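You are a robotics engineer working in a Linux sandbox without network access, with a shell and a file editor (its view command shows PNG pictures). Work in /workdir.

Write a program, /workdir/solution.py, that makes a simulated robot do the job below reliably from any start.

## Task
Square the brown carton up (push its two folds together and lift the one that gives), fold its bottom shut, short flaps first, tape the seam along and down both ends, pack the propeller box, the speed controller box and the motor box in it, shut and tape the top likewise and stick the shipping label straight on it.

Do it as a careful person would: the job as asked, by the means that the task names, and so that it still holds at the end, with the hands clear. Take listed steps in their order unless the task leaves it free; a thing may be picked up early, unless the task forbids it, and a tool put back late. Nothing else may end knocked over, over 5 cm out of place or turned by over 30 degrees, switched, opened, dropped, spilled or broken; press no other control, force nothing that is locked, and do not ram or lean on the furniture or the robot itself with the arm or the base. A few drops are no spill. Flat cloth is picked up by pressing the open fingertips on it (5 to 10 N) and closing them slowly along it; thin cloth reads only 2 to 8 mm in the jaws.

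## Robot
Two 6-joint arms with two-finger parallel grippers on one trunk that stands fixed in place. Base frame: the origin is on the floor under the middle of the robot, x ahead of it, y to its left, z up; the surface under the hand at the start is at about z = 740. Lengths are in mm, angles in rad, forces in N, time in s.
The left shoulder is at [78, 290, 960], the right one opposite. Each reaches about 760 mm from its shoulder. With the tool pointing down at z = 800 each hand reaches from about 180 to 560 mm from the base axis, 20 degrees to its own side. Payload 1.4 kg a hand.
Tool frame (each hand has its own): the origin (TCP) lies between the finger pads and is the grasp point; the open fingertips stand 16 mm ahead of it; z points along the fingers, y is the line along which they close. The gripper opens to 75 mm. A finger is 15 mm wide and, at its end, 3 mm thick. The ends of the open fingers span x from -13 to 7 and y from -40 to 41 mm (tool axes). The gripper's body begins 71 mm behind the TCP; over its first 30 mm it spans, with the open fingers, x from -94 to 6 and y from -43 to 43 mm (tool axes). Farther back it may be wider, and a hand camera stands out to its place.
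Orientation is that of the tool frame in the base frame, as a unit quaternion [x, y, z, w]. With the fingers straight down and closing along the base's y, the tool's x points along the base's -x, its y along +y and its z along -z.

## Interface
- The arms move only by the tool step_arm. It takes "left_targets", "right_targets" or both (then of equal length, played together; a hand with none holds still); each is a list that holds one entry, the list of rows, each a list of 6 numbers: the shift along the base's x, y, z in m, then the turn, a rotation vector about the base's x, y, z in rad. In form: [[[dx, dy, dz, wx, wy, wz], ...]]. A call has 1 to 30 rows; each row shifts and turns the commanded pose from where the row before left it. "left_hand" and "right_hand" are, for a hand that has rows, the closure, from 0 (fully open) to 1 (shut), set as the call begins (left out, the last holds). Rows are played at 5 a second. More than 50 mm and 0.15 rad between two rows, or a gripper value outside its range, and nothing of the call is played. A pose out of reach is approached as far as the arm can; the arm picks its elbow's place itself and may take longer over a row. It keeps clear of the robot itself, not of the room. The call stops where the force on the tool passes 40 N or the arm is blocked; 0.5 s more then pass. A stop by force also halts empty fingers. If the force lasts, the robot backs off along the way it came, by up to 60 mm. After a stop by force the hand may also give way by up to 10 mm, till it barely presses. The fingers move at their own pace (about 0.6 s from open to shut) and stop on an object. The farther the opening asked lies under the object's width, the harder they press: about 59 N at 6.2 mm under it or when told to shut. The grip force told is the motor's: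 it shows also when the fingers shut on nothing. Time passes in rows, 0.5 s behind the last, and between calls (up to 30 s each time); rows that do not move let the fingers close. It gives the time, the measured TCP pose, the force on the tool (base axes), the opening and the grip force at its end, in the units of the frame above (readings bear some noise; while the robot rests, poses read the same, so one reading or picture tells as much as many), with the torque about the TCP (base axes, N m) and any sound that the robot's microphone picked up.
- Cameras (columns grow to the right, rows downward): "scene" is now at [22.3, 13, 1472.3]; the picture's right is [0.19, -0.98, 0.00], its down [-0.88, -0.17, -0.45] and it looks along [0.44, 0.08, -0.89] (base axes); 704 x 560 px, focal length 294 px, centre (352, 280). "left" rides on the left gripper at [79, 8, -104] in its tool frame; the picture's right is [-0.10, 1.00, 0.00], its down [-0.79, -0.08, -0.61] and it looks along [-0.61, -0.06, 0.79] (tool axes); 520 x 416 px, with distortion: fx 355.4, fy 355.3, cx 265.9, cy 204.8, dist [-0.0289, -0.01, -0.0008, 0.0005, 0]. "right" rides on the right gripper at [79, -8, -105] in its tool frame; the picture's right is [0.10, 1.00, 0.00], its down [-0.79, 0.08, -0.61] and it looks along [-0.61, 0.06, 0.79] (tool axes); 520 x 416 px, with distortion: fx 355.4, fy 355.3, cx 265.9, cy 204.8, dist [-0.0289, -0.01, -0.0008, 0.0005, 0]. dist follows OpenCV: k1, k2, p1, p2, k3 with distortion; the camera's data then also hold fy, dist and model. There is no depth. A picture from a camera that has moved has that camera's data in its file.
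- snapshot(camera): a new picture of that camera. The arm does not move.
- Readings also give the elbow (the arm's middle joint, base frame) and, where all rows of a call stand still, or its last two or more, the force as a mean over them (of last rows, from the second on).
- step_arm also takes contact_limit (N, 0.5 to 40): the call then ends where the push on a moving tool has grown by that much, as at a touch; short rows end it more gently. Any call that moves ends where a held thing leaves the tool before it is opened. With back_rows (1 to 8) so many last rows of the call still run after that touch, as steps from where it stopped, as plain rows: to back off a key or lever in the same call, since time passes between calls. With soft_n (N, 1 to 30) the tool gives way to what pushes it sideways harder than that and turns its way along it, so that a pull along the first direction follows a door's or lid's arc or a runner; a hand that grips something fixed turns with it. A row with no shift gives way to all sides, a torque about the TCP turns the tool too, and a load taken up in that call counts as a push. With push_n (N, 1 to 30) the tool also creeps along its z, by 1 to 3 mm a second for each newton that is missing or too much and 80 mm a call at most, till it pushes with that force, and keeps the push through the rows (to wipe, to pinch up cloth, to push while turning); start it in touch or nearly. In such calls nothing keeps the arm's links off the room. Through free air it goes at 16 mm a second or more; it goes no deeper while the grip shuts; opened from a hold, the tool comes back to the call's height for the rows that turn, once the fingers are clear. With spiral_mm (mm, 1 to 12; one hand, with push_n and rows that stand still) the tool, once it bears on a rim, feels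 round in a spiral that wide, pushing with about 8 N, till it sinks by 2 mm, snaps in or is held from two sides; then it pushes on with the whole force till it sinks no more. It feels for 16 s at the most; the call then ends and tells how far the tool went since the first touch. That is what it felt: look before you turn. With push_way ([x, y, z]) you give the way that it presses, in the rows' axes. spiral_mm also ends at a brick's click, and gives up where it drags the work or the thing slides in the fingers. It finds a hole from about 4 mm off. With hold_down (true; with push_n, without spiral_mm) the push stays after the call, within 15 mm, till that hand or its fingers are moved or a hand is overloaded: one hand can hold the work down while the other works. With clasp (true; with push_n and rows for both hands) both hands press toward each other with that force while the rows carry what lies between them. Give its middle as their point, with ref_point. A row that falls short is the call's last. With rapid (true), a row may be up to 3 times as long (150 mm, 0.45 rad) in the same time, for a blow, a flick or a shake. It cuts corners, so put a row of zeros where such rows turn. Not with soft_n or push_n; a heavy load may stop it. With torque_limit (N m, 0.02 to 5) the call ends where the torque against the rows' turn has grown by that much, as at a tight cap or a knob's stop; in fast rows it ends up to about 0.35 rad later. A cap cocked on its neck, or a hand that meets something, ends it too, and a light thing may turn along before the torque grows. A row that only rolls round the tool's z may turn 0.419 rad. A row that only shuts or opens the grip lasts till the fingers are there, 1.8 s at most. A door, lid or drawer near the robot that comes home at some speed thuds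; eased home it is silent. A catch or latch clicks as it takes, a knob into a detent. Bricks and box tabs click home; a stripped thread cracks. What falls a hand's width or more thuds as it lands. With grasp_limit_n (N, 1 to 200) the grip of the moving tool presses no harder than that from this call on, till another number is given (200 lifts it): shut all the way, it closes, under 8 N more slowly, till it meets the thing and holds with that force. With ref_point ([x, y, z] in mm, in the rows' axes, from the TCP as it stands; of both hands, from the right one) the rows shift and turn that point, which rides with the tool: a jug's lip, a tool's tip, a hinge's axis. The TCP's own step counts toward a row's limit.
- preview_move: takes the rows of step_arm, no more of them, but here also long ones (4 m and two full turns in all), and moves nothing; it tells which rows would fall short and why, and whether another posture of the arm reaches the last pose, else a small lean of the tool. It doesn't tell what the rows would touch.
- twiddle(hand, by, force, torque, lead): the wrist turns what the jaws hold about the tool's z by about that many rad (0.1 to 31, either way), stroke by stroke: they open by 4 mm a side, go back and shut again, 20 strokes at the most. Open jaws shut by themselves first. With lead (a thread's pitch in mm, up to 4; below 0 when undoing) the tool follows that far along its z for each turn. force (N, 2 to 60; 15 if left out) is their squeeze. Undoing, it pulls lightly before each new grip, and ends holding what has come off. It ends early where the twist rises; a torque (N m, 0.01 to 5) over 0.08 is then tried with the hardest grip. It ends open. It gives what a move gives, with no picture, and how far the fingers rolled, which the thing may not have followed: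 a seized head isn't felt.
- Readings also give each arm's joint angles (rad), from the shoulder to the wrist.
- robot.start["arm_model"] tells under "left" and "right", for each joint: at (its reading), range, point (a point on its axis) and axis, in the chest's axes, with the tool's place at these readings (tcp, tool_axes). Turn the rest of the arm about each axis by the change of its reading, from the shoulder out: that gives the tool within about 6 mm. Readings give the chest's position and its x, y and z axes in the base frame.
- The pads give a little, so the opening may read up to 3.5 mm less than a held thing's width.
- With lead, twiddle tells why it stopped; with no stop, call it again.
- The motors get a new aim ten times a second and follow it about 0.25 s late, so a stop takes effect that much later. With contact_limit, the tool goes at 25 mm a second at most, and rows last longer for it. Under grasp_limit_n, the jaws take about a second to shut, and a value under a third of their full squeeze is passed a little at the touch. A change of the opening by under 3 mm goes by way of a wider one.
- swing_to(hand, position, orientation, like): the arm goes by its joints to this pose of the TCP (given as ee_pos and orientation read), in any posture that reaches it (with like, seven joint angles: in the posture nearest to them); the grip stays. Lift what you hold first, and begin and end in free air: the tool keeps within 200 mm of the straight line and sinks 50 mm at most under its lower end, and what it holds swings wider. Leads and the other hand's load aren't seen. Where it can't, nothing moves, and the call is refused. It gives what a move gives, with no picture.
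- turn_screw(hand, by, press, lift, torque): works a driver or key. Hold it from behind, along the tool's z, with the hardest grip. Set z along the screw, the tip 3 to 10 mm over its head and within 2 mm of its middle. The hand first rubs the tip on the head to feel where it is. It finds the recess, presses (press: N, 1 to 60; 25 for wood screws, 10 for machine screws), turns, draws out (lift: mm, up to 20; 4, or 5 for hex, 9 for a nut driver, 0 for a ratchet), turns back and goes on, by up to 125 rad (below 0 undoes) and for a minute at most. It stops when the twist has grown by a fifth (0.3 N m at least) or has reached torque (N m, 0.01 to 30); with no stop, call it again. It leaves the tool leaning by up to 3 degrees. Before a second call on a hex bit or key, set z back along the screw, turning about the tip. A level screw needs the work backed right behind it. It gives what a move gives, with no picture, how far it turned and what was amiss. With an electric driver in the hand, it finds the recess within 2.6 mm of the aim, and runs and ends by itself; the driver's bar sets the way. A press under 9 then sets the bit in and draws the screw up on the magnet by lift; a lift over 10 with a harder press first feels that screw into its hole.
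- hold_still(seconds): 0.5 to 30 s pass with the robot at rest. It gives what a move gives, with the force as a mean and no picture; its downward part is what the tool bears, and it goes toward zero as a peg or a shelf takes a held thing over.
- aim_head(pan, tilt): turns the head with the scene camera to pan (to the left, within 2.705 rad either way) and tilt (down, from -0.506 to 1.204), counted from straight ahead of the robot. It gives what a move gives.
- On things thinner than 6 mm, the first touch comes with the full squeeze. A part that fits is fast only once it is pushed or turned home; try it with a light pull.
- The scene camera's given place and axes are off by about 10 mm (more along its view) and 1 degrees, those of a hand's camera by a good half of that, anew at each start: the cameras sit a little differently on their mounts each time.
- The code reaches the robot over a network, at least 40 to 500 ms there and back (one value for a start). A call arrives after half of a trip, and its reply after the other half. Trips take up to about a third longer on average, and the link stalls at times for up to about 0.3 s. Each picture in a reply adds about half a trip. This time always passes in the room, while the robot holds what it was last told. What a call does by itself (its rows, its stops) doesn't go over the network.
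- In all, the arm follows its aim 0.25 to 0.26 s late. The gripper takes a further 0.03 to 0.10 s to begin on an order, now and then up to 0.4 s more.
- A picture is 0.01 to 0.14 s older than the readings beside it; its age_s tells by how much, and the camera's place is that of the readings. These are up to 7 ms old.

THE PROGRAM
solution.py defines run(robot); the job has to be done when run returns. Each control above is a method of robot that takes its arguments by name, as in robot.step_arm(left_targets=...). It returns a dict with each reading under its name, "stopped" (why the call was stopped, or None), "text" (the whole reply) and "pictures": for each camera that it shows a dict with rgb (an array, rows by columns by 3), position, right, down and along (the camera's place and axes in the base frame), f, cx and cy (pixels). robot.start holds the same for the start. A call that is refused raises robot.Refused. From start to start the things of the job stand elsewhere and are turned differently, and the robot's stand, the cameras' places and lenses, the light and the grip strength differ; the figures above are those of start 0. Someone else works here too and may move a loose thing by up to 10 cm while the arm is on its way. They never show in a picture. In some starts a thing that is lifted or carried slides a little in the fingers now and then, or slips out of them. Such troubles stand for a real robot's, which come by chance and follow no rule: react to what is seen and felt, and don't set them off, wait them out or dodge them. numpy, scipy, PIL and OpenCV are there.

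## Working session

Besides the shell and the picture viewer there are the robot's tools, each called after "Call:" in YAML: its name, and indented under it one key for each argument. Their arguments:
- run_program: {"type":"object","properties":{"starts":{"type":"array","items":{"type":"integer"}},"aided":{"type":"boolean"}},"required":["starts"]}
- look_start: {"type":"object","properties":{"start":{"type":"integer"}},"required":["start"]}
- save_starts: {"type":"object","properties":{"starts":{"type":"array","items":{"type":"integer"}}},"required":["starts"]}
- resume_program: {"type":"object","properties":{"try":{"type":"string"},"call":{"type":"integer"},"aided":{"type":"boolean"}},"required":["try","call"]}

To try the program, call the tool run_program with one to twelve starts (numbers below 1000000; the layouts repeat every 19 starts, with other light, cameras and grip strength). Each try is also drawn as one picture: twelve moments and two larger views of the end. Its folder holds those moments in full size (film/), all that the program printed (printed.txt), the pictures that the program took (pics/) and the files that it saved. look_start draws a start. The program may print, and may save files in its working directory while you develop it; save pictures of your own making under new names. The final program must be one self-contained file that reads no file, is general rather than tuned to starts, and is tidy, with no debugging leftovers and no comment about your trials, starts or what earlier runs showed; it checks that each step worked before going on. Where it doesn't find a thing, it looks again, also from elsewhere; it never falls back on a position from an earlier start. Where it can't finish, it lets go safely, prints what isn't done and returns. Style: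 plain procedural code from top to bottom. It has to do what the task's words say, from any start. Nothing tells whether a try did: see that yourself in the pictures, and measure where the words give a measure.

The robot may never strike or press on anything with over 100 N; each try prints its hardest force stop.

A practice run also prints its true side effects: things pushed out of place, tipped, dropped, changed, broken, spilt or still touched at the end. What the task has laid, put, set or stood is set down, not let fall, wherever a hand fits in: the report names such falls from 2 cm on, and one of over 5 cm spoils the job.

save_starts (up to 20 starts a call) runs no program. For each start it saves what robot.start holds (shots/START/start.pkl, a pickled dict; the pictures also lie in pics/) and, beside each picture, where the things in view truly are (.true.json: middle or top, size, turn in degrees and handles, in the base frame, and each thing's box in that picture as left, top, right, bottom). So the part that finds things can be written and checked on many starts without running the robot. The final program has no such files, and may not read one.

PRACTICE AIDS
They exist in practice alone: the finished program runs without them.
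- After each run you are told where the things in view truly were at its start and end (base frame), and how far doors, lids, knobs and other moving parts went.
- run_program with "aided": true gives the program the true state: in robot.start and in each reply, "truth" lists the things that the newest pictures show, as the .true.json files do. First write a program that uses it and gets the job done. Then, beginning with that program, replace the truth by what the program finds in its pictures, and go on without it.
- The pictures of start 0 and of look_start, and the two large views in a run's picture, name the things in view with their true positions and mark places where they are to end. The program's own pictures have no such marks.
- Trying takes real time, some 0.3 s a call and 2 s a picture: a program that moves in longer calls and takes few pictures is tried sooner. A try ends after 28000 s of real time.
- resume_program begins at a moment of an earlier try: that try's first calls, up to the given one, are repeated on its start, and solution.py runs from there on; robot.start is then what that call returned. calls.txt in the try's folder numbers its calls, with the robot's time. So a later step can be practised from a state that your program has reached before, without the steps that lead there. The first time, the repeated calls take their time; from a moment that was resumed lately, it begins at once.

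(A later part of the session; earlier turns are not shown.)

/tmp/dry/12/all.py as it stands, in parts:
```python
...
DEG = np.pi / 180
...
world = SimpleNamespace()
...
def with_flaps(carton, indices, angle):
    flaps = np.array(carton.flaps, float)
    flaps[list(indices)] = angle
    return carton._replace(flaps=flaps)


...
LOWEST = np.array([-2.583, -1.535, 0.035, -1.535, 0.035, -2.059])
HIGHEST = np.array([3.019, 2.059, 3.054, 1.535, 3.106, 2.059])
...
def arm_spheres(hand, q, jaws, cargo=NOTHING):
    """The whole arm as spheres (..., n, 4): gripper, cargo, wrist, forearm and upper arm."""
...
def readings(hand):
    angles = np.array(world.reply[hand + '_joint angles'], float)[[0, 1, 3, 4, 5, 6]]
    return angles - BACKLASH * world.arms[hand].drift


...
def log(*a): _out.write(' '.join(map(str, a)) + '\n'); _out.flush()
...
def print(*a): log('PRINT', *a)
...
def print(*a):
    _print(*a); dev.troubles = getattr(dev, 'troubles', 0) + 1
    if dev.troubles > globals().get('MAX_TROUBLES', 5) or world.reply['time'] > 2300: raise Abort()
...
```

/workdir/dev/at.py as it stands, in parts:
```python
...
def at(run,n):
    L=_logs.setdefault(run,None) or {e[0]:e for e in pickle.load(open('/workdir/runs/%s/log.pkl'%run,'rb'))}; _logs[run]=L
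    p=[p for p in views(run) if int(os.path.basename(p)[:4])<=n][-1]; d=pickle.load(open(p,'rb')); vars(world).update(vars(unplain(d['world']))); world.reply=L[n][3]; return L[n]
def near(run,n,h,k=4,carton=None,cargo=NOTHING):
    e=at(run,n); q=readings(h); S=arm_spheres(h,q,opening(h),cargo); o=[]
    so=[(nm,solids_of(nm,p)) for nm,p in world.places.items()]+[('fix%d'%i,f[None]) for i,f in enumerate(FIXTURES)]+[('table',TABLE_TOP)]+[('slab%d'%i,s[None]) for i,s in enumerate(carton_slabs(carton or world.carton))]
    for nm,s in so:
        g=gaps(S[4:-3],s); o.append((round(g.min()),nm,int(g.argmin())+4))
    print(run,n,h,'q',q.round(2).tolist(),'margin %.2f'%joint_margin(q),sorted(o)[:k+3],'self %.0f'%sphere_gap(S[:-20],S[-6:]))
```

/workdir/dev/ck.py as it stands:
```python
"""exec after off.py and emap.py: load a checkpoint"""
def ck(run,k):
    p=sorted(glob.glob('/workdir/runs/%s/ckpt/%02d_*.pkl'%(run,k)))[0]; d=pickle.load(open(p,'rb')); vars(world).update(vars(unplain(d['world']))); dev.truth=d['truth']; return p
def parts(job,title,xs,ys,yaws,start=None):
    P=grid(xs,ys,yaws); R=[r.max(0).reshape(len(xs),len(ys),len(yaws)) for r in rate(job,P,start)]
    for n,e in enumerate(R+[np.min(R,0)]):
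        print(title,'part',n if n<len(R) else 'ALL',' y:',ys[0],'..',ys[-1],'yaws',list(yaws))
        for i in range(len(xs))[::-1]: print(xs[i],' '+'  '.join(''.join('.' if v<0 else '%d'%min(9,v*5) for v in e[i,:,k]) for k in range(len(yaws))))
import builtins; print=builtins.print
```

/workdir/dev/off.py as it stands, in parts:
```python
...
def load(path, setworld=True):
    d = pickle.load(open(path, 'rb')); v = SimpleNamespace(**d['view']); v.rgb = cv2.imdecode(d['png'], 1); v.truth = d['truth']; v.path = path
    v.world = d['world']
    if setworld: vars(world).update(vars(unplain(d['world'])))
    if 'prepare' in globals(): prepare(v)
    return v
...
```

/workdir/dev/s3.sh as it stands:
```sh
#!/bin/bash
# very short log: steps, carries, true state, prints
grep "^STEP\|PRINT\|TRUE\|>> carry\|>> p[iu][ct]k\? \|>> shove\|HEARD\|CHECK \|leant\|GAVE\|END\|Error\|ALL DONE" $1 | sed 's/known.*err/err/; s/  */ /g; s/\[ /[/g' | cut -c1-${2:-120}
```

```bash
cd /workdir; grep "FIND" runs/057_start58/out.txt | cut -c1-130 | sed -n '6,60p'; grep -A6 "^ 216 " runs/057_start58/out.txt | cut -c1-170; grep -B1 -A14 "PRINT tape the top: the tape gun is not" runs/057_start56/out.txt | cut -c1-170 | head -5; dev/s3.sh runs/057_start56/out.txt 150 | grep -A14 "STEP 11"
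```

```text
   9    FIND scene motor box [318.   33.2  -5.2] q 0.85 err [-9.   5.2  0.8]
  64    FIND scene tape gun [ 534.3 -461.7  -11.9] q 0.72 err [-3.7 11.3  1.1]
  65    FIND scene leaflet [734.7 -54.    6. ] q 0.75 err None
  66    FIND scene label feeder [569.6 214.7  -0.9] q 0.79 err [-13.4   8.7   2.1]
  67    FIND scene propeller box [ 456.5   82.3 -102.1] q 0.88 err [-11.5   7.3   0.9]
  68    FIND scene speed controller box [381.1 290.2  80.5] q 0.73 err [-14.9   6.2  -0.5]
  69    FIND scene motor box [316.5  32.8  -4.6] q 0.80 err [-10.5   4.8   1.4]
  71    FIND scene propeller box [ 456.5   82.3 -102.1] q 0.88 err [-11.5   7.3   0.9]
  73    FIND left propeller box [520.9  44.9 -98.9] q 0.96 err [-12.1  -6.1   1.1]
  81    FIND scene propeller box [520.6  59.5 -99. ] q 0.86 err [-12.4   8.5   1. ]
  81    FIND scene speed controller box [380.8 290.2  81.1] q 0.72 err [-15.2   6.2   0.1]
  81    FIND scene label feeder [569.6 214.7  -1. ] q 0.79 err [-13.4   8.7   2. ]
  82    FIND scene motor box [316.5  32.8  -3.8] q 0.79 err [-10.5   4.8   2.2]
  84    FIND left motor box [317.   36.1  -3.4] q 0.84 err [-10.    8.1   2.6]
  96    FIND scene tape gun [ 534.1 -461.7  -11.9] q 0.72 err [-3.9 11.3  1.1]
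  98    FIND right tape gun [ 535.8 -463.5  -12.1] q 0.93 err [-2.2  9.5  0.9]
 113    FIND scene propeller box [520.5  59.6 -99. ] q 0.87 err [-12.5   8.6   1. ]
 113    FIND scene speed controller box [380.9 290.1  80.6] q 0.73 err [-15.1   6.1  -0.4]
 113    FIND scene motor box [317.8 123.8  -0.8] q 0.80 err [-12.2   4.8   1.2]
 113    FIND scene tape gun None q 0.22 err None
 113    FIND scene label feeder [569.4 214.7  -1.2] q 0.79 err [-13.6   8.7   1.8]
 115    FIND scene propeller box [520.6  59.5 -99. ] q 0.86 err [-12.4   8.5   1. ]
 117    FIND left propeller box [524.8  56.3 -99. ] q 0.80 err [-8.2  5.3  1. ]
 136    FIND scene propeller box [433.1 194.8  -1.8] q 0.93 err [-11.9   6.8   1.2]
 136    FIND scene speed controller box [381.  290.3  80.5] q 0.73 err [-15.    6.3  -0.5]
 136    FIND scene motor box [317.8 123.9  -0.2] q 0.80 err [-12.2   4.9   1.8]
 136    FIND scene tape gun None q 0.20 err None
 136    FIND scene label feeder [569.6 214.6  -1.1] q 0.76 err [-13.4   8.6   1.9]
 162    FIND scene propeller box [433.1 194.8  -1.8] q 0.93 err [-11.9   6.8   1.2]
 162    FIND scene speed controller box [380.7 290.5  81.8] q 0.72 err [-15.3   6.5   0.8]
 162    FIND scene motor box [317.9 123.7  -1.1] q 0.81 err [-12.1   4.7   0.9]
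 162    FIND scene label feeder [569.1 214.7  -1.2] q 0.76 err [-13.9   8.7   1.8]
 177    FIND scene propeller box [433.1 194.8  -1.8] q 0.93 err [-11.9   6.8   1.2]
 177    FIND scene speed controller box [380.8 290.2  81.1] q 0.73 err [-15.2   6.2   0.1]
 177    FIND scene motor box [317.9 123.7  -1.1] q 0.81 err [-12.1   4.7   0.9]
 177    FIND scene tape gun None q 0.26 err None
 177    FIND scene label feeder [569.  214.6  -1.2] q 0.76 err [-14.    8.6   1.8]
 189    FIND scene propeller box [433.1 194.8  -1.8] q 0.92 err [-11.9   6.8   1.2]
 189    FIND scene speed controller box [380.8 290.2  81.1] q 0.72 err [-15.2   6.2   0.1]
 189    FIND scene motor box [318.  123.8  -1.6] q 0.81 err [-12.    4.8   0.4]
 189    FIND scene label feeder [569.  214.7  -1.2] q 0.77 err [-14.    8.7   1.8]
 207    FIND scene propeller box [433.1 194.8  -2. ] q 0.91 err [-11.9   6.8   1. ]
 207    FIND scene speed controller box [380.8 290.2  81.1] q 0.72 err [-15.2   6.2   0.1]
 207    FIND scene motor box [318.  123.8  -1.6] q 0.81 err [-12.    4.8   0.4]
 207    FIND scene label feeder [569.7 214.7  -1.1] q 0.77 err [-13.3   8.7   1.9]
 226    FIND scene propeller box [432.9 194.8  -1.8] q 0.93 err [-12.1   6.8   1.2]
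 226    FIND scene speed controller box [380.8 290.2  81.1] q 0.72 err [-15.2   6.2   0.1]
 226    FIND scene motor box [318.  123.8  -1.6] q 0.81 err [-12.    4.8   0.4]
 226    FIND scene tape gun None q 0.30 err None
 226    FIND scene label feeder [569.2 214.8  -1.1] q 0.76 err [-13.8   8.8   1.9]
 243    FIND scene propeller box [433.1 194.8  -1.8] q 0.93 err [-11.9   6.8   1.2]
 243    FIND scene speed controller box [381.1 290.8  81.8] q 0.72 err [-14.9   6.8   0.8]
 243    FIND scene motor box [318.  123.8  -1.6] q 0.81 err [-12.    4.8   0.4]
 243    FIND scene tape gun None q 0.26 err None
 243    FIND scene label feeder [569.2 214.7  -1.2] q 0.76 err [-13.8   8.7   1.8]
 216  570 work l [416. -24. 940.] e [-0.   1.6 -3.8] [0.1 1.6 0.1] F [ 1.4 -2.4 -7.3] w2
 217  572 work l [410. -25. 932.] e [-2.4 -0.1  6.9] [-3.1  6.3 -0.3] F [  7.8 -10.2  -8.7] w3
 218  574 work l [406. -25. 922.] e [-0.4 -3.3 27.1] [-5.5  2.6 -1.5] F [ 7.2 -9.3 -8.9] w3
PRINT fold the long bottom flaps: a long flap does not give way
 218  >> withdraw
 219  577 withdraw l [406. -28. 947.] e [ 4.1  4.4 -8.9] [ 0.5 -0.9  1.9] F [-1.9  1.3 -0.8] w26
 220  579 withdraw l [389.  19. 968.] e [ 0.7 -1.  -0.6] [ 0.2 -0.9 -0.2] F [-0.3  0.4 -0.4] w26
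 555 1283 pick r [ 474. -620.  831.] e [12.9 -2.5 35.9] [-1.  -5.4  0.6] F [ 0.6 -0.3 -7.5] w0
PRINT tape the top: the tape gun is not in the hand
 555  >> withdraw
      !! stopped in row 1 (right hand): the held thing left the tool; the commanded pose is now the measured one
 556 1284 withdraw l [326. 325. 999.] e [ 0.5 -0.5  0. ] [ 0.  -0.1 -0.1] F [ 1.  -0.7 -4.7] w26
STEP 11 tape the top cpu 154
 532 >> carry taping
 TRUE T3 [438. -133.3 40.3] wall 89 flaps [89 90 90 86 40 87 40 88] err [1.1 3.9 0.9]
 548 >> pick tape gun right
PRINT tape the top: the tape gun is not in the hand
PRINT tape the top: stopped in row 1 (right hand): the held thing left the tool; the commanded pose is now the measured one
 TRUE T3 [438. -133.5 40.3] wall 89 flaps [89 86 89 86 40 87 40 88] err [1.2 4. 0.8]
 566 >> pick tape gun right
 575 >> put tape gun right [500. -570. 30.]
 587 >> pick tape gun right
 HEARD rip
 HEARD rip
 HEARD rip
 HEARD rip, rip
 HEARD rip, rip, rip, rip
```

```bash
cd /workdir; grep -A12 "548  >> pick tape" runs/057_start56/out.txt | cut -c1-150;  grep -A12 "566  >> pick tape" runs/057_start56/out.txt | cut -c1-150; grep -A9 "320  >> pick tape" runs/057_start58/out.txt | cut -c1-150;  grep -A12 "341  >> pick tape" runs/057_start58/out.txt | cut -c1-150; python3 - <<'E'
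import pickle,numpy as np
for run,rng in (('057_start58',(101,104)),('057_start58',(324,327)),('057_start58',(348,351)),('057_start56',(553,556)),('057_start56',(572,576))):
    L=pickle.load(open('/workdir/runs/%s/log.pkl'%run,'rb'))
    for n,name,kw,r,_ in L:
        if rng[0]<=n<rng[1]: print(run,n,name,{k:v for k,v in kw.items() if 'targets' not in k},r['time'],r.get('right_width'),r.get('right_gripper_force'),r.get('right_ft_force'),r.get('heard'))
E
```

```text
 548  >> pick tape gun right
 549 1274 come_over r [ 458. -630.  843.] e [-1.3  2.1 -2.1] [ 0.8  0.5 -0. ] F [ 0.4 -0.4  0.1] w48
 550    FIND right tape gun [ 498.  -587.6   30. ] q 0.91 err [5.  4.4 1. ]
 551 1276 pick r [ 474. -620.  771.] e [-1.5  2.4 -5.3] [ 0.8  0.4 -0.3] F [-0.1  0.   0.7] w48
 552 1278 settle r [ 474. -620.  771.] e [ 1.3  1.7 -1.6] [-0.   0.1 -0. ] F [-0.8 -0.2  1. ] w48
 553 1279 settle r [ 474. -620.  771.] e [ 0.3  0.3 -0.6] [-0.   0.1 -0. ] F [-0.2 -0.1  0.4] w48
 554 1281 pick r [ 474. -620.  771.] e [ 0.2  0.  -0.6] [-0.1  0.2 -0.1] F [-0.2 -0.1  0.4] w22
 555 1283 pick r [ 474. -620.  831.] e [12.9 -2.5 35.9] [-1.  -5.4  0.6] F [ 0.6 -0.3 -7.5] w0
PRINT tape the top: the tape gun is not in the hand
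 555  >> withdraw
      !! stopped in row 1 (right hand): the held thing left the tool; the commanded pose is now the measured one
 556 1284 withdraw l [326. 325. 999.] e [ 0.5 -0.5  0. ] [ 0.  -0.1 -0.1] F [ 1.  -0.7 -4.7] w26
PRINT tape the top: stopped in row 1 (right hand): the held thing left the tool; the commanded pose is now the measured one
 566  >> pick tape gun right
 567 1304 come_over r [ 420. -682.  824.] e [-1.9  2.2 -5.9] [ 0.4  0.6 -0.1] F [-0.6  0.5  1.4] w48
 568    FIND right tape gun [ 498.3 -606.    35.1] q 0.86 err [6.3 5.  1.1]
 569 1307 pick r [ 464. -651.  771.] e [-1.2  2.5 -4.1] [0.4 0.4 0.2] F [-0.1 -0.2  0.8] w48
 570 1308 settle r [ 464. -651.  771.] e [ 4.5 -5.5  4.9] [-0.9 -0.7 -0.2] F [ 0.   0.  -0.6] w48
 571 1309 settle r [ 464. -651.  771.] e [-2.2  2.9 -4.8] [ 0.5  0.4 -0.2] F [-0.5  0.3  1. ] w48
 572 1310 settle r [ 464. -651.  771.] e [-2.8  3.6 -5.6] [0.6 0.5 0. ] F [-0.3  0.1  1. ] w48
 573 1311 settle r [ 464. -651.  771.] e [ 0.3 -0.4  1.9] [-0.2 -0.1  0.1] F [ 0.  -0.1 -0.2] w48
 574 1313 pick r [ 464. -651.  771.] e [ 0.6 -0.8  1.9] [-0.3 -0.2  0.1] F [-0.   0.  -0.2] w22
 575 1316 pick r [ 464. -651.  831.] e [ 0.1 -1.7 10.2] [-1.4 -0.7  0.3] F [-0.2  0.4 -1.1] w22
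 575  >> put tape gun right [ 500. -570.   30.]
 576 1317 put r [ 461. -611.  831.] e [2.6 4.3 1.6] [ 0.6 -0.1  0.5] F [-0.4 -1.   0.1] w22
 577 1319 let_go r [ 461. -611.  779.] e [ 2.5  4.  -2.5] [ 0.5 -0.   0.5] F [-0.8 -0.7  1. ] w22
 320  >> pick tape gun right
 321  824 come_over r [ 396. -713.  843.] e [ 0.5 -2.3 -2.1] [-0.3 -0.2 -0.1] F [-0.2  0.5  0.4] w48
 322    FIND right tape gun [ 447.2 -689.9   11.2] q 0.95 err [0.2 8.1 2.2]
 323  827 pick r [ 416. -710.  771.] e [-2.8  4.4 -7.3] [ 1.2  0.5 -0.3] F [ 0.  -0.   0.9] w48
 324  829 settle r [ 416. -710.  771.] e [ 0.2 -1.8 -0.1] [-0.4 -0.1 -0.1] F [-0.1  0.3  0.2] w48
 325  831 pick r [ 416. -710.  771.] e [ 0.5 -2.5  0.5] [-0.8 -0.1  0.3] F [-0.1  0.4  0.2] w22
      !! stopped in row 8 (right hand): the held thing left the tool; the commanded pose is now the measured one
 326  833 pick r [ 416. -710.  831.] e [ 14.4 -10.6  28.6] [-3.3 -4.7  0.9] F [ 0.3 -1.5 -8.2] w0
PRINT tape the bottom: stopped in row 8 (right hand): the held thing left the tool; the commanded pose is now the measured one
 326  >> withdraw
 341  >> pick tape gun right
 342  869 come_over r [ 395. -720.  843.] e [ 1.4 -0.9 -2.8] [-0.6 -0.2  0.2] F [-0.9  0.7  1.1] w48
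 343    FIND right tape gun [ 448.4 -694.9   12.8] q 0.93 err [0.4 8.1 1.8]
 344  872 pick r [ 414. -716.  771.] e [-0.8  1.4 -3.7] [0.3 0.1 0.1] F [-0.1  0.1  0.5] w48
 345  874 settle r [ 414. -716.  771.] e [-0.8  3.2 -3.4] [ 0.7  0.3 -0.1] F [-0.2 -0.2  0.6] w48
 346  875 settle r [ 414. -716.  771.] e [ 2.4 -4.4  6.6] [-0.6 -0.4 -0.3] F [ 0.5 -0.3 -1.2] w48
 347  876 settle r [ 414. -716.  771.] e [-2.   2.8 -3.8] [ 0.6  0.2 -0.3] F [-0.1  0.2  0.5] w48
 348  878 settle r [ 414. -716.  771.] e [-0.4 -0.8  0.2] [ 0.  -0.1 -0.3] F [ 0.1  0.2 -0.2] w48
 349  880 pick r [ 414. -716.  771.] e [ 0.2 -2.7  0.7] [-0.3 -0.2 -0.7] F [-0.1  0.5 -0. ] w22
      !! stopped in row 9 (right hand): the held thing left the tool; the commanded pose is now the measured one
 350  883 pick r [ 414. -716.  831.] e [13.5 -7.  27.4] [-1.3 -4.9 -0.2] F [  1.7  -1.  -10. ] w0
PRINT tape the bottom: stopped in row 9 (right hand): the held thing left the tool; the commanded pose is now the measured one
ABORTED
057_start58 101 step_arm {} 258.4 48.1 0.0 [5.2, -2.4, -2.5] None
057_start58 102 step_arm {'right_hand': 1.0, 'grasp_limit_n': 200} 260.5 21.8 51.7 [6.2, -2.9, 0.4] None
057_start58 103 step_arm {} 263.1 21.8 51.2 [-0.1, -0.5, -8.0] None
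057_start58 324 step_arm {} 828.7 48.4 0.1 [-0.3, -0.1, -3.1] None
057_start58 325 step_arm {'right_hand': 1.0, 'grasp_limit_n': 200} 830.7 22.0 52.4 [0.5, -3.9, 0.1] None
057_start58 326 step_arm {} 833.2 0.0 36.3 [1.5, -2.3, 1.9] None
057_start58 348 step_arm {} 877.9 48.1 0.1 [-5.2, 9.0, 0.4] None
057_start58 349 step_arm {'right_hand': 1.0, 'grasp_limit_n': 200} 880.0 22.0 52.4 [-3.8, 7.9, 0.9] None
057_start58 350 step_arm {} 882.8 0.0 26.5 [1.7, -1.7, 0.4] None
057_start56 553 step_arm {} 1278.9 47.8 0.1 [-0.2, 1.1, -3.2] None
057_start56 554 step_arm {'right_hand': 1.0, 'grasp_limit_n': 200} 1280.7 21.9 54.2 [1.1, 1.3, 0.0] None
057_start56 555 step_arm {} 1282.8 0.0 26.2 [-0.4, 0.4, -2.8] None
057_start56 572 step_arm {} 1310.1 48.1 0.0 [-4.3, 6.3, 0.1] None
057_start56 573 step_arm {} 1311.2 48.1 0.1 [-2.3, 3.6, -0.3] None
057_start56 574 step_arm {'right_hand': 1.0, 'grasp_limit_n': 200} 1313.2 21.9 54.1 [0.9, 0.6, 0.4] None
057_start56 575 step_arm {} 1315.6 21.9 54.3 [-0.4, 0.0, -7.3] None
```

```bash
cd /workdir; cat > dev/gunpicks.py <<'E'
import glob,re,pickle,sys,numpy as np
for d in sorted(glob.glob('/workdir/runs/0[4-9]*')):
    try: T=open(d+'/out.txt').read().split('\n'); L={n:r for n,_,_,r,*_ in pickle.load(open(d+'/log.pkl','rb'))}
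    except Exception: continue
    for i,l in enumerate(T):
        if '>> pick tape gun' in l:
            rows=[x for x in T[i+1:i+16] if re.match(r' *\d+ +\d+ pick r',x)][:3]
            if len(rows)<3: continue
            n=int(rows[1].split()[0]); 
            print(d[-12:],rows[2][:5],re.sub(' +',' ',rows[2][17:])[:75],'w',L[n]['right_width'],'f',L[n]['right_gripper_force'],'end',rows[2].split()[-1])
E
python3 dev/gunpicks.py | tail -70
```

```text
/051_start48  249  [ 499. -601. 831.] e [ 2.7 -1.3 0.3] [-0.4 -0.4 -0.2] F [-0.7 0.1 0.4] w22 w 21.8 f 53.6 end w22
/051_start48  291  [ 499. -600. 831.] e [-1.2 -0.3 5.8] [-0.3 -0.3 0.6] F [ 0.7 -0.1 -1.3] w22 w 21.8 f 53.0 end w22
/051_start48  329  [ 497. -595. 831.] e [-1.1 0.4 5.5] [-0.5 -0. -0.3] F [-0.1 0. -0.3] w22 w 21.8 f 53.1 end w22
/051_start48  364  [ 500. -591. 831.] e [1.8 0. 5.7] [-0.5 -0.2 -0.4] F [-0.5 -0.2 -0.1] w22 w 21.8 f 53.2 end w22
/051_start51   90  [ 342. -568. 831.] e [ 2.4 -1.4 3.8] [-0.6 -0.4 -0.1] F [-0.4 -0.2 -0.6] w2 w 21.8 f 58.2 end w22
/051_start51  336  [ 501. -602. 831.] e [ 0.4 -0.9 -2. ] [-0.4 0.2 -0.1] F [-0.5 0.1 1. ] w22 w 21.8 f 58.2 end w22
/051_start51  377  [ 498. -600. 831.] e [ 0.5 -1.1 2.6] [-0.7 -0.1 -0.1] F [-0.4 0.1 0.2] w22 w 21.8 f 57.7 end w22
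/051_start54  201  [ 466. -620. 831.] e [ 2. -2. 4.2] [-0.6 -0.7 -0.2] F [-0.2 0.2 -0.8] w22 w 21.8 f 54.3 end w22
/051_start54  233  [ 497. -600. 831.] e [ 1.4 -1.2 3.6] [-0.6 -0.4 -0.4] F [-0.5 0.2 -0.1] w22 w 21.8 f 54.1 end w22
/051_start56  134  [ 357. -595. 831.] e [ 0.1 -1.6 1.2] [-0.7 -0. 0.2] F [-0.2 0.2 0.1] w22 w 21.9 f 54.1 end w22
/051_start56  272  [ 474. -624. 831.] e [-0.1 0. 2.9] [-0.6 0.1 0.1] F [-0.4 0. 0.2] w22 w 21.9 f 54.3 end w22
/051_start56  313  [ 479. -624. 831.] e [ 1.4 -1.5 2.9] [-0.7 -0.1 -0.1] F [-0.4 0. 0.2] w22 w 21.9 f 54.0 end w22
/051_start56  348  [ 477. -622. 831.] e [-0.4 -1.5 1.8] [-0.5 -0.1 -0.3] F [-0.1 0.3 -0.1] w22 w 21.9 f 53.8 end w22
/051_start56  385  [ 478. -618. 831.] e [-1.2 -0.3 -0. ] [-0.1 0.4 0.4] F [ 0.5 -0.2 -0. ] w22 w 21.9 f 53.7 end w22
/051_start57   77  [ 333. -468. 831.] e [ 1.6 -0.5 -0.3] [-0.4 -0.1 -0.3] F [-1.5 -0. 2.3] w22 w 21.8 f 59.1 end w22
/051_start57  210  [ 526. -580. 831.] e [ 2. -2. 5.4] [-0.8 -0.7 0.1] F [-0.3 0.2 -0.6] w22 w 21.8 f 58.7 end w22
/051_start57  248  [ 526. -581. 831.] e [ 2.2 -1.5 6.9] [-0.7 -0.3 -0.2] F [ 0.1 -0.3 -0.6] w2 w 21.8 f 58.9 end w22
/051_start57  284  [ 529. -582. 831.] e [ 2.1 -2.1 6.4] [-0.6 -0.6 -0.2] F [ 0.1 0. -0.9] w22 w 21.8 f 58.8 end w22
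/053_start42   88  [ 360. -560. 831.] e [ 2.2 -1.2 0.3] [-0.3 -0.2 -0. ] F [-0.7 0. 0.8] w22 w 21.9 f 52.3 end w22
/053_start42  233  [ 438. -667. 831.] e [-0.6 -0.9 6.4] [-0.6 0.1 -0.2] F [ 0.3 -0.2 -0.8] w22 w 21.9 f 51.5 end w22
/053_start42  564  [ 440. -658. 831.] e [ 0.4 -1. 1.6] [-0.3 0. -0.6] F [-0.3 0.2 0.2] w22 w 21.9 f 52.3 end w22
/053_start42  672  [ 424. -655. 831.] e [ 0. -1.8 4.4] [-0.3 -0. -0.6] F [ 0.3 -0. -1.1] w22 w 21.9 f 52.4 end w22
/053_start44   77  [ 293. -554. 831.] e [-0.9 0.4 0.6] [-0.1 0.3 -0.3] F [-0.3 0. 0.7] w22 w 21.9 f 54.0 end w22
/053_start44  137  [ 515. -563. 831.] e [ 2.1 -3.1 5.2] [-0.9 -0.2 -0.2] F [ 0. 0. -0.3] w22 w 21.9 f 53.9 end w22
/053_start44  265  [ 557. -528. 831.] e [0.6 0.1 0.2] [-0.8 -0.1 0.5] F [-0.6 -0.1 0.8] w22 w 21.9 f 54.2 end w22
/053_start44  309  [ 556. -526. 831.] e [ 0. -0.3 4.3] [-0.4 -0.1 -0.7] F [-0.4 0. -0.1] w22 w 21.9 f 53.9 end w22
/053_start45  109  [ 331. -616. 831.] e [ 1.4 -2.1 3.1] [-0.8 -0.3 0.1] F [-0.2 0.1 -1.1] w22 w 21.8 f 53.1 end w22
/053_start45  254  [ 443. -646. 831.] e [ 0.6 -2.5 4.3] [-0.9 -0.1 -0.2] F [-0.2 0.2 -0.2] w22 w 21.8 f 52.5 end w22
/053_start45  544  [ 441. -643. 831.] e [-0.8 -1.8 3.9] [-1.2 0.1 0. ] F [-0.3 0.3 0. ] w22 w 21.8 f 52.7 end w22
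/053_start45  646  [ 425. -646. 831.] e [ 1.2 -3.1 6.5] [-1. -0.6 -0.3] F [-0. 0.3 -1.7] w22 w 21.8 f 53.6 end w22
/053_start47   75  [ 348. -602. 831.] e [-0.7 -0.4 1.1] [-0.5 0.2 -0.2] F [-0.3 0.2 0.6] w22 w 21.9 f 59.9 end w22
/053_start48  107  [ 408. -584. 831.] e [2.6 2.1 5.6] [-0.1 -0.5 0.2] F [-0.3 -0.8 -1.2] w22 w 21.8 f 52.6 end w22
/053_start48  269  [ 500. -603. 831.] e [ 2.8 -2.5 6.4] [-0.4 -0.8 -0.3] F [ 0.1 0.1 -1.1] w22 w 21.8 f 52.9 end w22
/053_start51   91  [ 340. -568. 831.] e [ 1.2 -1.8 1.2] [-0.6 -0.2 -0.1] F [-0.4 0.3 0.2] w22 w 21.8 f 58.0 end w22
/053_start54  215  [ 466. -620. 831.] e [ 4.9 -4.1 8.3] [-1.1 -1.1 0.1] F [-0. -0.1 -1.6] w22 w 21.8 f 53.9 end w22
/053_start54  329  [ 500. -604. 831.] e [ 2.2 -1.3 4.9] [-1. -0.5 -0. ] F [-0.8 0.1 0. ] w22 w 21.8 f 53.9 end w22
/053_start54  651  [ 500. -602. 831.] e [ 2.6 -2. 5.3] [-0.7 -0.6 -0.2] F [-0.3 0.1 -0.5] w22 w 21.8 f 54.4 end w22
/053_start54  748  [ 487. -609. 831.] e [ 2.5 -2.9 3.6] [-0.8 -0.3 -0. ] F [-0.1 -0. -0.5] w22 w 21.8 f 53.5 end w22
/053_start56  111  [ 357. -596. 831.] e [ 1.4 -4.9 6.5] [-1.1 -0.5 0.5] F [ 0.7 0.1 -2.3] w22 w 21.9 f 53.9 end w22
/054_start48  269  [ 501. -602. 831.] e [4. 1.3 6.5] [-0.9 -0.4 0.1] F [-1.2 -0.5 0.5] w22 w 21.8 f 52.7 end w22
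/054_start48  371  [ 598. -577. 831.] e [ 8.6 9.4 -10.9] [ 0.3 -0.4 1.8] F [-2.6 -0.9 2.9] w22 w 22.6 f 52.9 end w22
/054_start48  398  [ 513. -610. 831.] e [ 0.6 -0.9 3.8] [-0.4 -0.3 -0.1] F [-0.2 0.1 -0.4] w22 w 21.8 f 53.0 end w22
/055_start48  269  [ 500. -603. 831.] e [ 1.7 -2.1 1. ] [-0.4 -0.2 -0.4] F [-0.3 0.2 0.2] w22 w 21.8 f 53.0 end w22
/057_start44   75  [ 292. -554. 831.] e [-1.8 0.9 0.6] [-0.1 0.5 -0.3] F [ 0.1 -0. 0.4] w22 w 21.9 f 53.8 end w22
/057_start44  234  [ 530. -551. 831.] e [ 1.5 -2.8 3.6] [-0.5 0.1 -0.7] F [ 0.2 0. -0.2] w22 w 21.9 f 53.7 end w22
/057_start44  263  [ 533. -547. 831.] e [-1.5 -1.6 2.5] [-0.4 0.4 -0.2] F [ 0.5 0. -0.2] w22 w 21.9 f 53.9 end w22
/057_start44  576  [ 535. -542. 831.] e [ 2.1 -2.8 2.3] [-0.4 -0.4 0.4] F [ 0.5 0.1 -0.6] w22 w 21.9 f 54.3 end w22
/057_start44  679  [ 521. -551. 831.] e [ 0.5 -0.7 1.4] [-1.1 0. 0.1] F [-0.7 -0.1 0.7] w22 w 21.9 f 54.1 end w22
/057_start47   77  [ 348. -600. 831.] e [-0. -1.6 -0.1] [-0.6 0.2 0.3] F [-0.2 0.1 0.7] w22 w 21.9 f 60.0 end w22
/057_start47  221  [ 447. -719. 831.] e [ 0.7 -0.7 -2.3] [-0.3 0.1 0.1] F [-0.6 0.4 0.9] w22 w 21.9 f 59.9 end w22
/057_start47  250  [ 370. -645. 831.] e [-0.3 -3.7 3.1] [-0.9 0.1 -0.4] F [ 0.1 0.4 -0.2] w22 w 21.9 f 60.0 end w22
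/057_start47  501  [ 370. -642. 831.] e [-0. -1.1 3.2] [-0.5 0.2 -0.2] F [-0. -0.1 -0.1] w22 w 21.9 f 60.3 end w22
/057_start47  616  [ 356. -648. 831.] e [ 2.4 -1.8 0.2] [-0.5 -0.6 0.3] F [-0.5 0.4 0.2] w22 w 21.9 f 60.0 end w22
/057_start51   92  [ 341. -568. 831.] e [ 0.8 -1.3 2.1] [-0.4 -0. 0. ] F [-0. -0.1 -0.4] w22 w 21.8 f 57.4 end w22
/057_start51  234  [ 501. -598. 831.] e [ 0.6 -0.8 4.7] [-0.6 -0.1 0.1] F [-0. -0.1 -0.3] w22 w 21.8 f 57.7 end w22
/057_start51  536  [ 505. -593. 831.] e [ 1.6 -3.3 3.7] [-0.7 -0.3 -0.4] F [-0.1 0.3 -0.3] w22 w 21.8 f 57.7 end w22
/057_start51  638  [ 491. -600. 831.] e [ 3.2 -2.5 5.3] [-0.5 -0.5 0.1] F [ 0.3 -0.3 -1.1] w22 w 21.8 f 57.9 end w22
/057_start56  111  [ 357. -595. 831.] e [ 1.4 -2.3 4.4] [-0.8 -0.4 0. ] F [-0. 0.1 -1. ] w22 w 21.9 f 54.3 end w22
/057_start56  259  [ 474. -624. 831.] e [ 1.2 -0.4 4.9] [-0.8 -0.4 0.2] F [-0.5 0.1 -0.2] w22 w 21.9 f 54.1 end w22
/057_start56  555  [ 474. -620. 831.] e [12.9 -2.5 35.9] [-1. -5.4 0.6] F [ 0.6 -0.3 -7.5] w0 w 21.9 f 54.2 end w0
/057_start56  575  [ 464. -651. 831.] e [ 0.1 -1.7 10.2] [-1.4 -0.7 0.3] F [-0.2 0.4 -1.1] w22 w 21.9 f 54.1 end w22
/057_start56  594  [ 477. -600. 831.] e [ 0.8 -2. 4.3] [-0.7 0.1 -0.2] F [ 0. -0.1 -0.2] w22 w 21.9 f 53.5 end w22
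/057_start56  699  [ 468. -600. 831.] e [ 4.1 -3.2 6.2] [-1.4 -1.1 0.4] F [-0.8 0.3 -0.7] w22 w 21.9 f 53.6 end w22
/057_start58  103  [ 478. -467. 831.] e [ 2. -0.9 3. ] [-0.5 -0.6 -0.3] F [-0.1 -0.1 -0.8] w22 w 21.8 f 51.7 end w22
/057_start58  326  [ 416. -710. 831.] e [ 14.4 -10.6 28.6] [-3.3 -4.7 0.9] F [ 0.3 -1.5 -8.2]  w 22.0 f 52.4 end w0
/057_start58  350  [ 414. -716. 831.] e [13.5 -7. 27.4] [-1.3 -4.9 -0.2] F [ 1.7 -1. -10. ] w0 w 22.0 f 52.4 end w0
/057_start59   96  [ 376. -516. 831.] e [ 3. -1.8 2.5] [-0.5 -0.8 -0.2] F [-0.4 0.2 -0.6] w22 w 21.8 f 55.7 end w22
/057_start59  242  [ 441. -673. 831.] e [ 0.4 -2.6 3.7] [-0.9 -0.2 -0.2] F [-0.2 0.4 -0.2] w22 w 21.8 f 55.7 end w22
/057_start59  513  [ 444. -671. 831.] e [ 0.1 -1.2 6.3] [-0.7 -0.3 -0. ] F [ 0.1 0.1 -0.8] w22 w 21.8 f 56.1 end w22
/057_start59  612  [ 436. -671. 831.] e [ 1.3 -1.2 2.3] [-0.4 -0.3 0.1] F [-0.1 0. -0.4] w22 w 21.8 f 56.5 end w22
```

```bash
cd /workdir; cat > /tmp/a.py <<'E'
exec(open('/workdir/dev/at.py').read())
import sys
np.set_printoptions(precision=2,suppress=True,linewidth=200)
L=pickle.load(open('/workdir/runs/057_start58/log.pkl','rb'))
for n,name,kw,r,A in L:
    if 212<=n<=219 or 199<=n<=201:
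        q=np.array(r['left_joint angles'])[[0,1,3,4,5,6]]
        sys.stdout.write('%d q %s sent-q %s wanted-q %s ft %s m %s\n'%(n,q,(A['left'][0]-q)/DEG,(A['left'][1]-q)/DEG,r['left_ft_force'],r['left_moment']))
sys.stdout.write(str(LOWEST)+str(HIGHEST)+'\n')
E
python3 /tmp/a.py; cat dev/at.py | head -40
```

```text
199 q [ 0.48  0.41  2.12 -0.53  0.36  0.4 ] sent-q [-0.08  2.75  1.03  1.34  2.    1.16] wanted-q [ 0.32 -0.11  0.21 -1.73  0.19  1.86] ft [-4.5, 2.2, 7.8] m [0.06, -0.12, 0.05]
200 q [ 0.45  0.53  2.09 -0.68  0.29  0.66] sent-q [-0.09  2.69  0.81  1.14  1.88  0.39] wanted-q [ 0.31 -0.22  0.12 -1.42  0.39  1.32] ft [-2.2, 2.5, 7.7] m [0.2, -0.08, -0.26]
201 q [ 0.44  0.65  2.07 -0.91  0.24  0.98] sent-q [-0.09  3.    0.69 -0.21  1.12  0.8 ] wanted-q [ 0.31  0.03  0.12 -2.47  0.49  1.9 ] ft [-3.5, 2.1, 7.1] m [-0.01, -0.05, 0.08]
212 q [ 0.43  0.43  1.87 -0.28  0.58 -0.41] sent-q [0.25 3.04 1.38 5.31 2.07 0.49] wanted-q [-0.15 -0.3   0.12 -0.63 -0.73 -0.19] ft [-3.9, 2.1, 6.7] m [-0.24, -0.08, -0.09]
213 q [ 0.47  0.36  2.01 -0.42  0.65 -0.54] sent-q [ 0.54  1.15  2.7   5.88  2.55 -0.9 ] wanted-q [ 0.14 -0.47  0.12 -0.29  0.   -0.75] ft [5.4, -1.2, 6.7] m [0.18, 0.3, -0.12]
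214 q [ 0.51  0.31  2.14 -0.56  0.73 -0.68] sent-q [ 0.45  1.34  2.79  6.51  2.05 -0.67] wanted-q [ 0.05 -0.32  0.18 -0.51 -0.01 -0.87] ft [4.6, -1.4, 7.7] m [0.17, 0.34, -0.19]
215 q [ 0.55  0.29  2.27 -0.74  0.81 -0.83] sent-q [ 0.48  1.27  2.66  7.62  1.79 -0.16] wanted-q [ 0.08 -0.43  0.07 -0.13  0.14 -0.69] ft [5.1, -0.9, 7.1] m [0.15, 0.26, -0.04]
216 q [ 0.59  0.31  2.37 -0.92  0.89 -0.98] sent-q [ 0.6   2.87  2.65  7.47  1.66 -0.06] wanted-q [ 0.2  -0.18  0.14 -0.88  0.36 -0.86] ft [0.4, 1.2, 9.9] m [-0.18, 0.15, -0.17]
217 q [ 0.62  0.34  2.45 -1.13  0.92 -1.02] sent-q [ 1.06  4.75  2.89  7.24  3.01 -6.13] wanted-q [ 0.66  1.71  0.51 -1.54  1.96 -7.13] ft [-0.8, 6.4, 21.3] m [1.6, 2.5, -0.59]
218 q [ 0.65  0.44  2.49 -1.41  0.96 -1.19] sent-q [ 1.02  5.71  2.77 10.72  3.25 -5.68] wanted-q [ 0.62  2.67  0.59  1.66  2.39 -6.82] ft [-3.0, 8.4, 24.3] m [2.22, 2.86, -0.6]
219 q [ 0.65  0.48  2.5  -1.45  1.   -1.21] sent-q [ 0.27 -1.18  0.27  1.77 -1.25  0.53] wanted-q [-0.12 -2.23 -0.43  2.45 -2.01  1.13] ft [0.9, -0.1, -1.3] m [0.04, 0.11, 0.04]
[-2.58 -1.53  0.04 -1.53  0.04 -2.06][3.02 2.06 3.05 1.53 3.11 2.06]
"""state at a call of a run: world from the last view before it, joints from the log"""
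exec(open('/workdir/dev/off.py').read()); exec(open('/workdir/dev/emap.py').read()); exec(open('/workdir/dev/ck.py').read())
_logs={}
def at(run,n):
    L=_logs.setdefault(run,None) or {e[0]:e for e in pickle.load(open('/workdir/runs/%s/log.pkl'%run,'rb'))}; _logs[run]=L
    p=[p for p in views(run) if int(os.path.basename(p)[:4])<=n][-1]; d=pickle.load(open(p,'rb')); vars(world).update(vars(unplain(d['world']))); world.reply=L[n][3]; return L[n]
def near(run,n,h,k=4,carton=None,cargo=NOTHING):
    e=at(run,n); q=readings(h); S=arm_spheres(h,q,opening(h),cargo); o=[]
    so=[(nm,solids_of(nm,p)) for nm,p in world.places.items()]+[('fix%d'%i,f[None]) for i,f in enumerate(FIXTURES)]+[('table',TABLE_TOP)]+[('slab%d'%i,s[None]) for i,s in enumerate(carton_slabs(carton or world.carton))]
    for nm,s in so:
        g=gaps(S[4:-3],s); o.append((round(g.min()),nm,int(g.argmin())+4))
    print(run,n,h,'q',q.round(2).tolist(),'margin %.2f'%joint_margin(q),sorted(o)[:k+3],'self %.0f'%sphere_gap(S[:-20],S[-6:]))
```

```bash
cd /workdir; cat > /tmp/a.py <<'E'
exec(open('/workdir/dev/at.py').read())
import sys
def print(*a): sys.stdout.write(' '.join(map(str,a))+'\n')
np.set_printoptions(precision=0,suppress=True,linewidth=200)
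for n in (215,216,217,218):
    at('057_start58',n); c=with_flaps(world.carton,[2],{215:36,216:48,217:55,218:60}[n])
    near('057_start58',n,'left',carton=c)
    S=arm_spheres('left',readings('left'),2); print(S[[0,8,9,12,13,16,17,18,19,20,21]]); 
    D=norm(S[:22,None,:3]-S[None,22:,:3],axis=-1)-S[:22,None,3]-S[None,22:,3]; D[10:17]=99; print('self',D[17:].min(1),D[17:].argmin(1)+22, len(S))
print(world.carton, world.places)
E
python3 /tmp/a.py
```

```text
057_start58 215 left q [0.55, 0.29, 2.27, -0.74, 0.82, -0.83] margin 0.78 [(-9, 'slab6', 4), (21, 'slab4', 7), (32, 'slab7', 5), (34, 'slab3', 5), (47, 'slab2', 4), (78, 'slab0', 10), (105, 'label feeder', 21)] self 223
[[ 429.  -34.  944.    7.]
 [ 385.   15. 1018.   20.]
 [ 364.   12. 1003.   20.]
 [ 350.   27. 1007.   26.]
 [ 385.   31. 1030.   26.]
 [ 357.  120. 1018.   32.]
 [ 397.   94.  977.    8.]
 [ 407.  101.  961.    8.]
 [ 417.  108.  945.    8.]
 [ 427.  114.  929.    8.]
 [ 443.  111.  905.   19.]]
self [16. 32. 50. 68. 86.] [22 22 22 22 22] 42
057_start58 216 left q [0.59, 0.31, 2.37, -0.92, 0.89, -0.98] margin 0.61 [(-9, 'slab6', 4), (10, 'slab4', 9), (21, 'slab7', 5), (23, 'slab3', 5), (47, 'slab2', 4), (62, 'slab0', 10), (106, 'label feeder', 21)] self 210
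[[ 420.  -34.  937.    7.]
 [ 363.   13. 1002.   20.]
 [ 345.   11.  984.   20.]
 [ 331.   25.  985.   26.]
 [ 360.   29. 1015.   26.]
 [ 335.  118.  999.   32.]
 [ 383.   93.  967.    8.]
 [ 396.  100.  953.    8.]
 [ 409.  107.  939.    8.]
 [ 421.  114.  926.    8.]
 [ 442.  111.  906.   19.]]
self [16. 32. 50. 68. 86.] [22 22 22 22 22] 42
057_start58 217 left q [0.62, 0.34, 2.45, -1.13, 0.92, -1.02] margin 0.41 [(-8, 'slab6', 4), (8, 'slab4', 7), (20, 'slab7', 5), (22, 'slab3', 5), (51, 'slab0', 12), (55, 'slab2', 4), (104, 'fix0', 25)] self 198
[[ 412.  -37.  940.    7.]
 [ 347.   13.  996.   20.]
 [ 331.   10.  976.   20.]
 [ 317.   24.  975.   26.]
 [ 343.   29. 1008.   26.]
 [ 320.  118.  987.   32.]
 [ 371.   92.  961.    8.]
 [ 386.   98.  949.    8.]
 [ 400.  105.  937.    8.]
 [ 415.  112.  925.    8.]
 [ 438.  108.  907.   19.]]
self [16. 32. 50. 68. 86.] [22 22 22 22 22] 42
057_start58 218 left q [0.65, 0.44, 2.49, -1.41, 0.96, -1.19] margin 0.12 [(-9, 'slab6', 5), (5, 'slab4', 7), (20, 'slab7', 7), (21, 'slab3', 7), (35, 'slab0', 12), (60, 'slab2', 5), (77, 'fix0', 25)] self 186
[[409. -40. 953.   7.]
 [332.  10. 988.  20.]
 [322.   7. 964.  20.]
 [309.  21. 959.  26.]
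 [325.  26. 997.  26.]
 [309. 115. 969.  32.]
 [365.  88. 958.   8.]
 [382.  95. 951.   8.]
 [400. 101. 943.   8.]
 [417. 108. 935.   8.]
 [444. 104. 925.  19.]]
self [16. 32. 50. 68. 86.] [22 22 22 22 22] 42
Carton(place=array([ 391., -110.,    6.]), turns=1, wall=np.float64(87.77404999479778), flaps=array([40., 86., -1., 86.,  1.,  1., -0.,  0.])) {'leaflet': array([735., -54.,   6.]), 'label feeder': array([570., 215.,  -1.]), 'speed controller box': array([381., 290.,  80.]), 'motor box': array([320., 125.,   0.]), 'tape gun': array([ 450., -695.,   10.]), 'propeller box': array([433., 195.,  -2.])}
```

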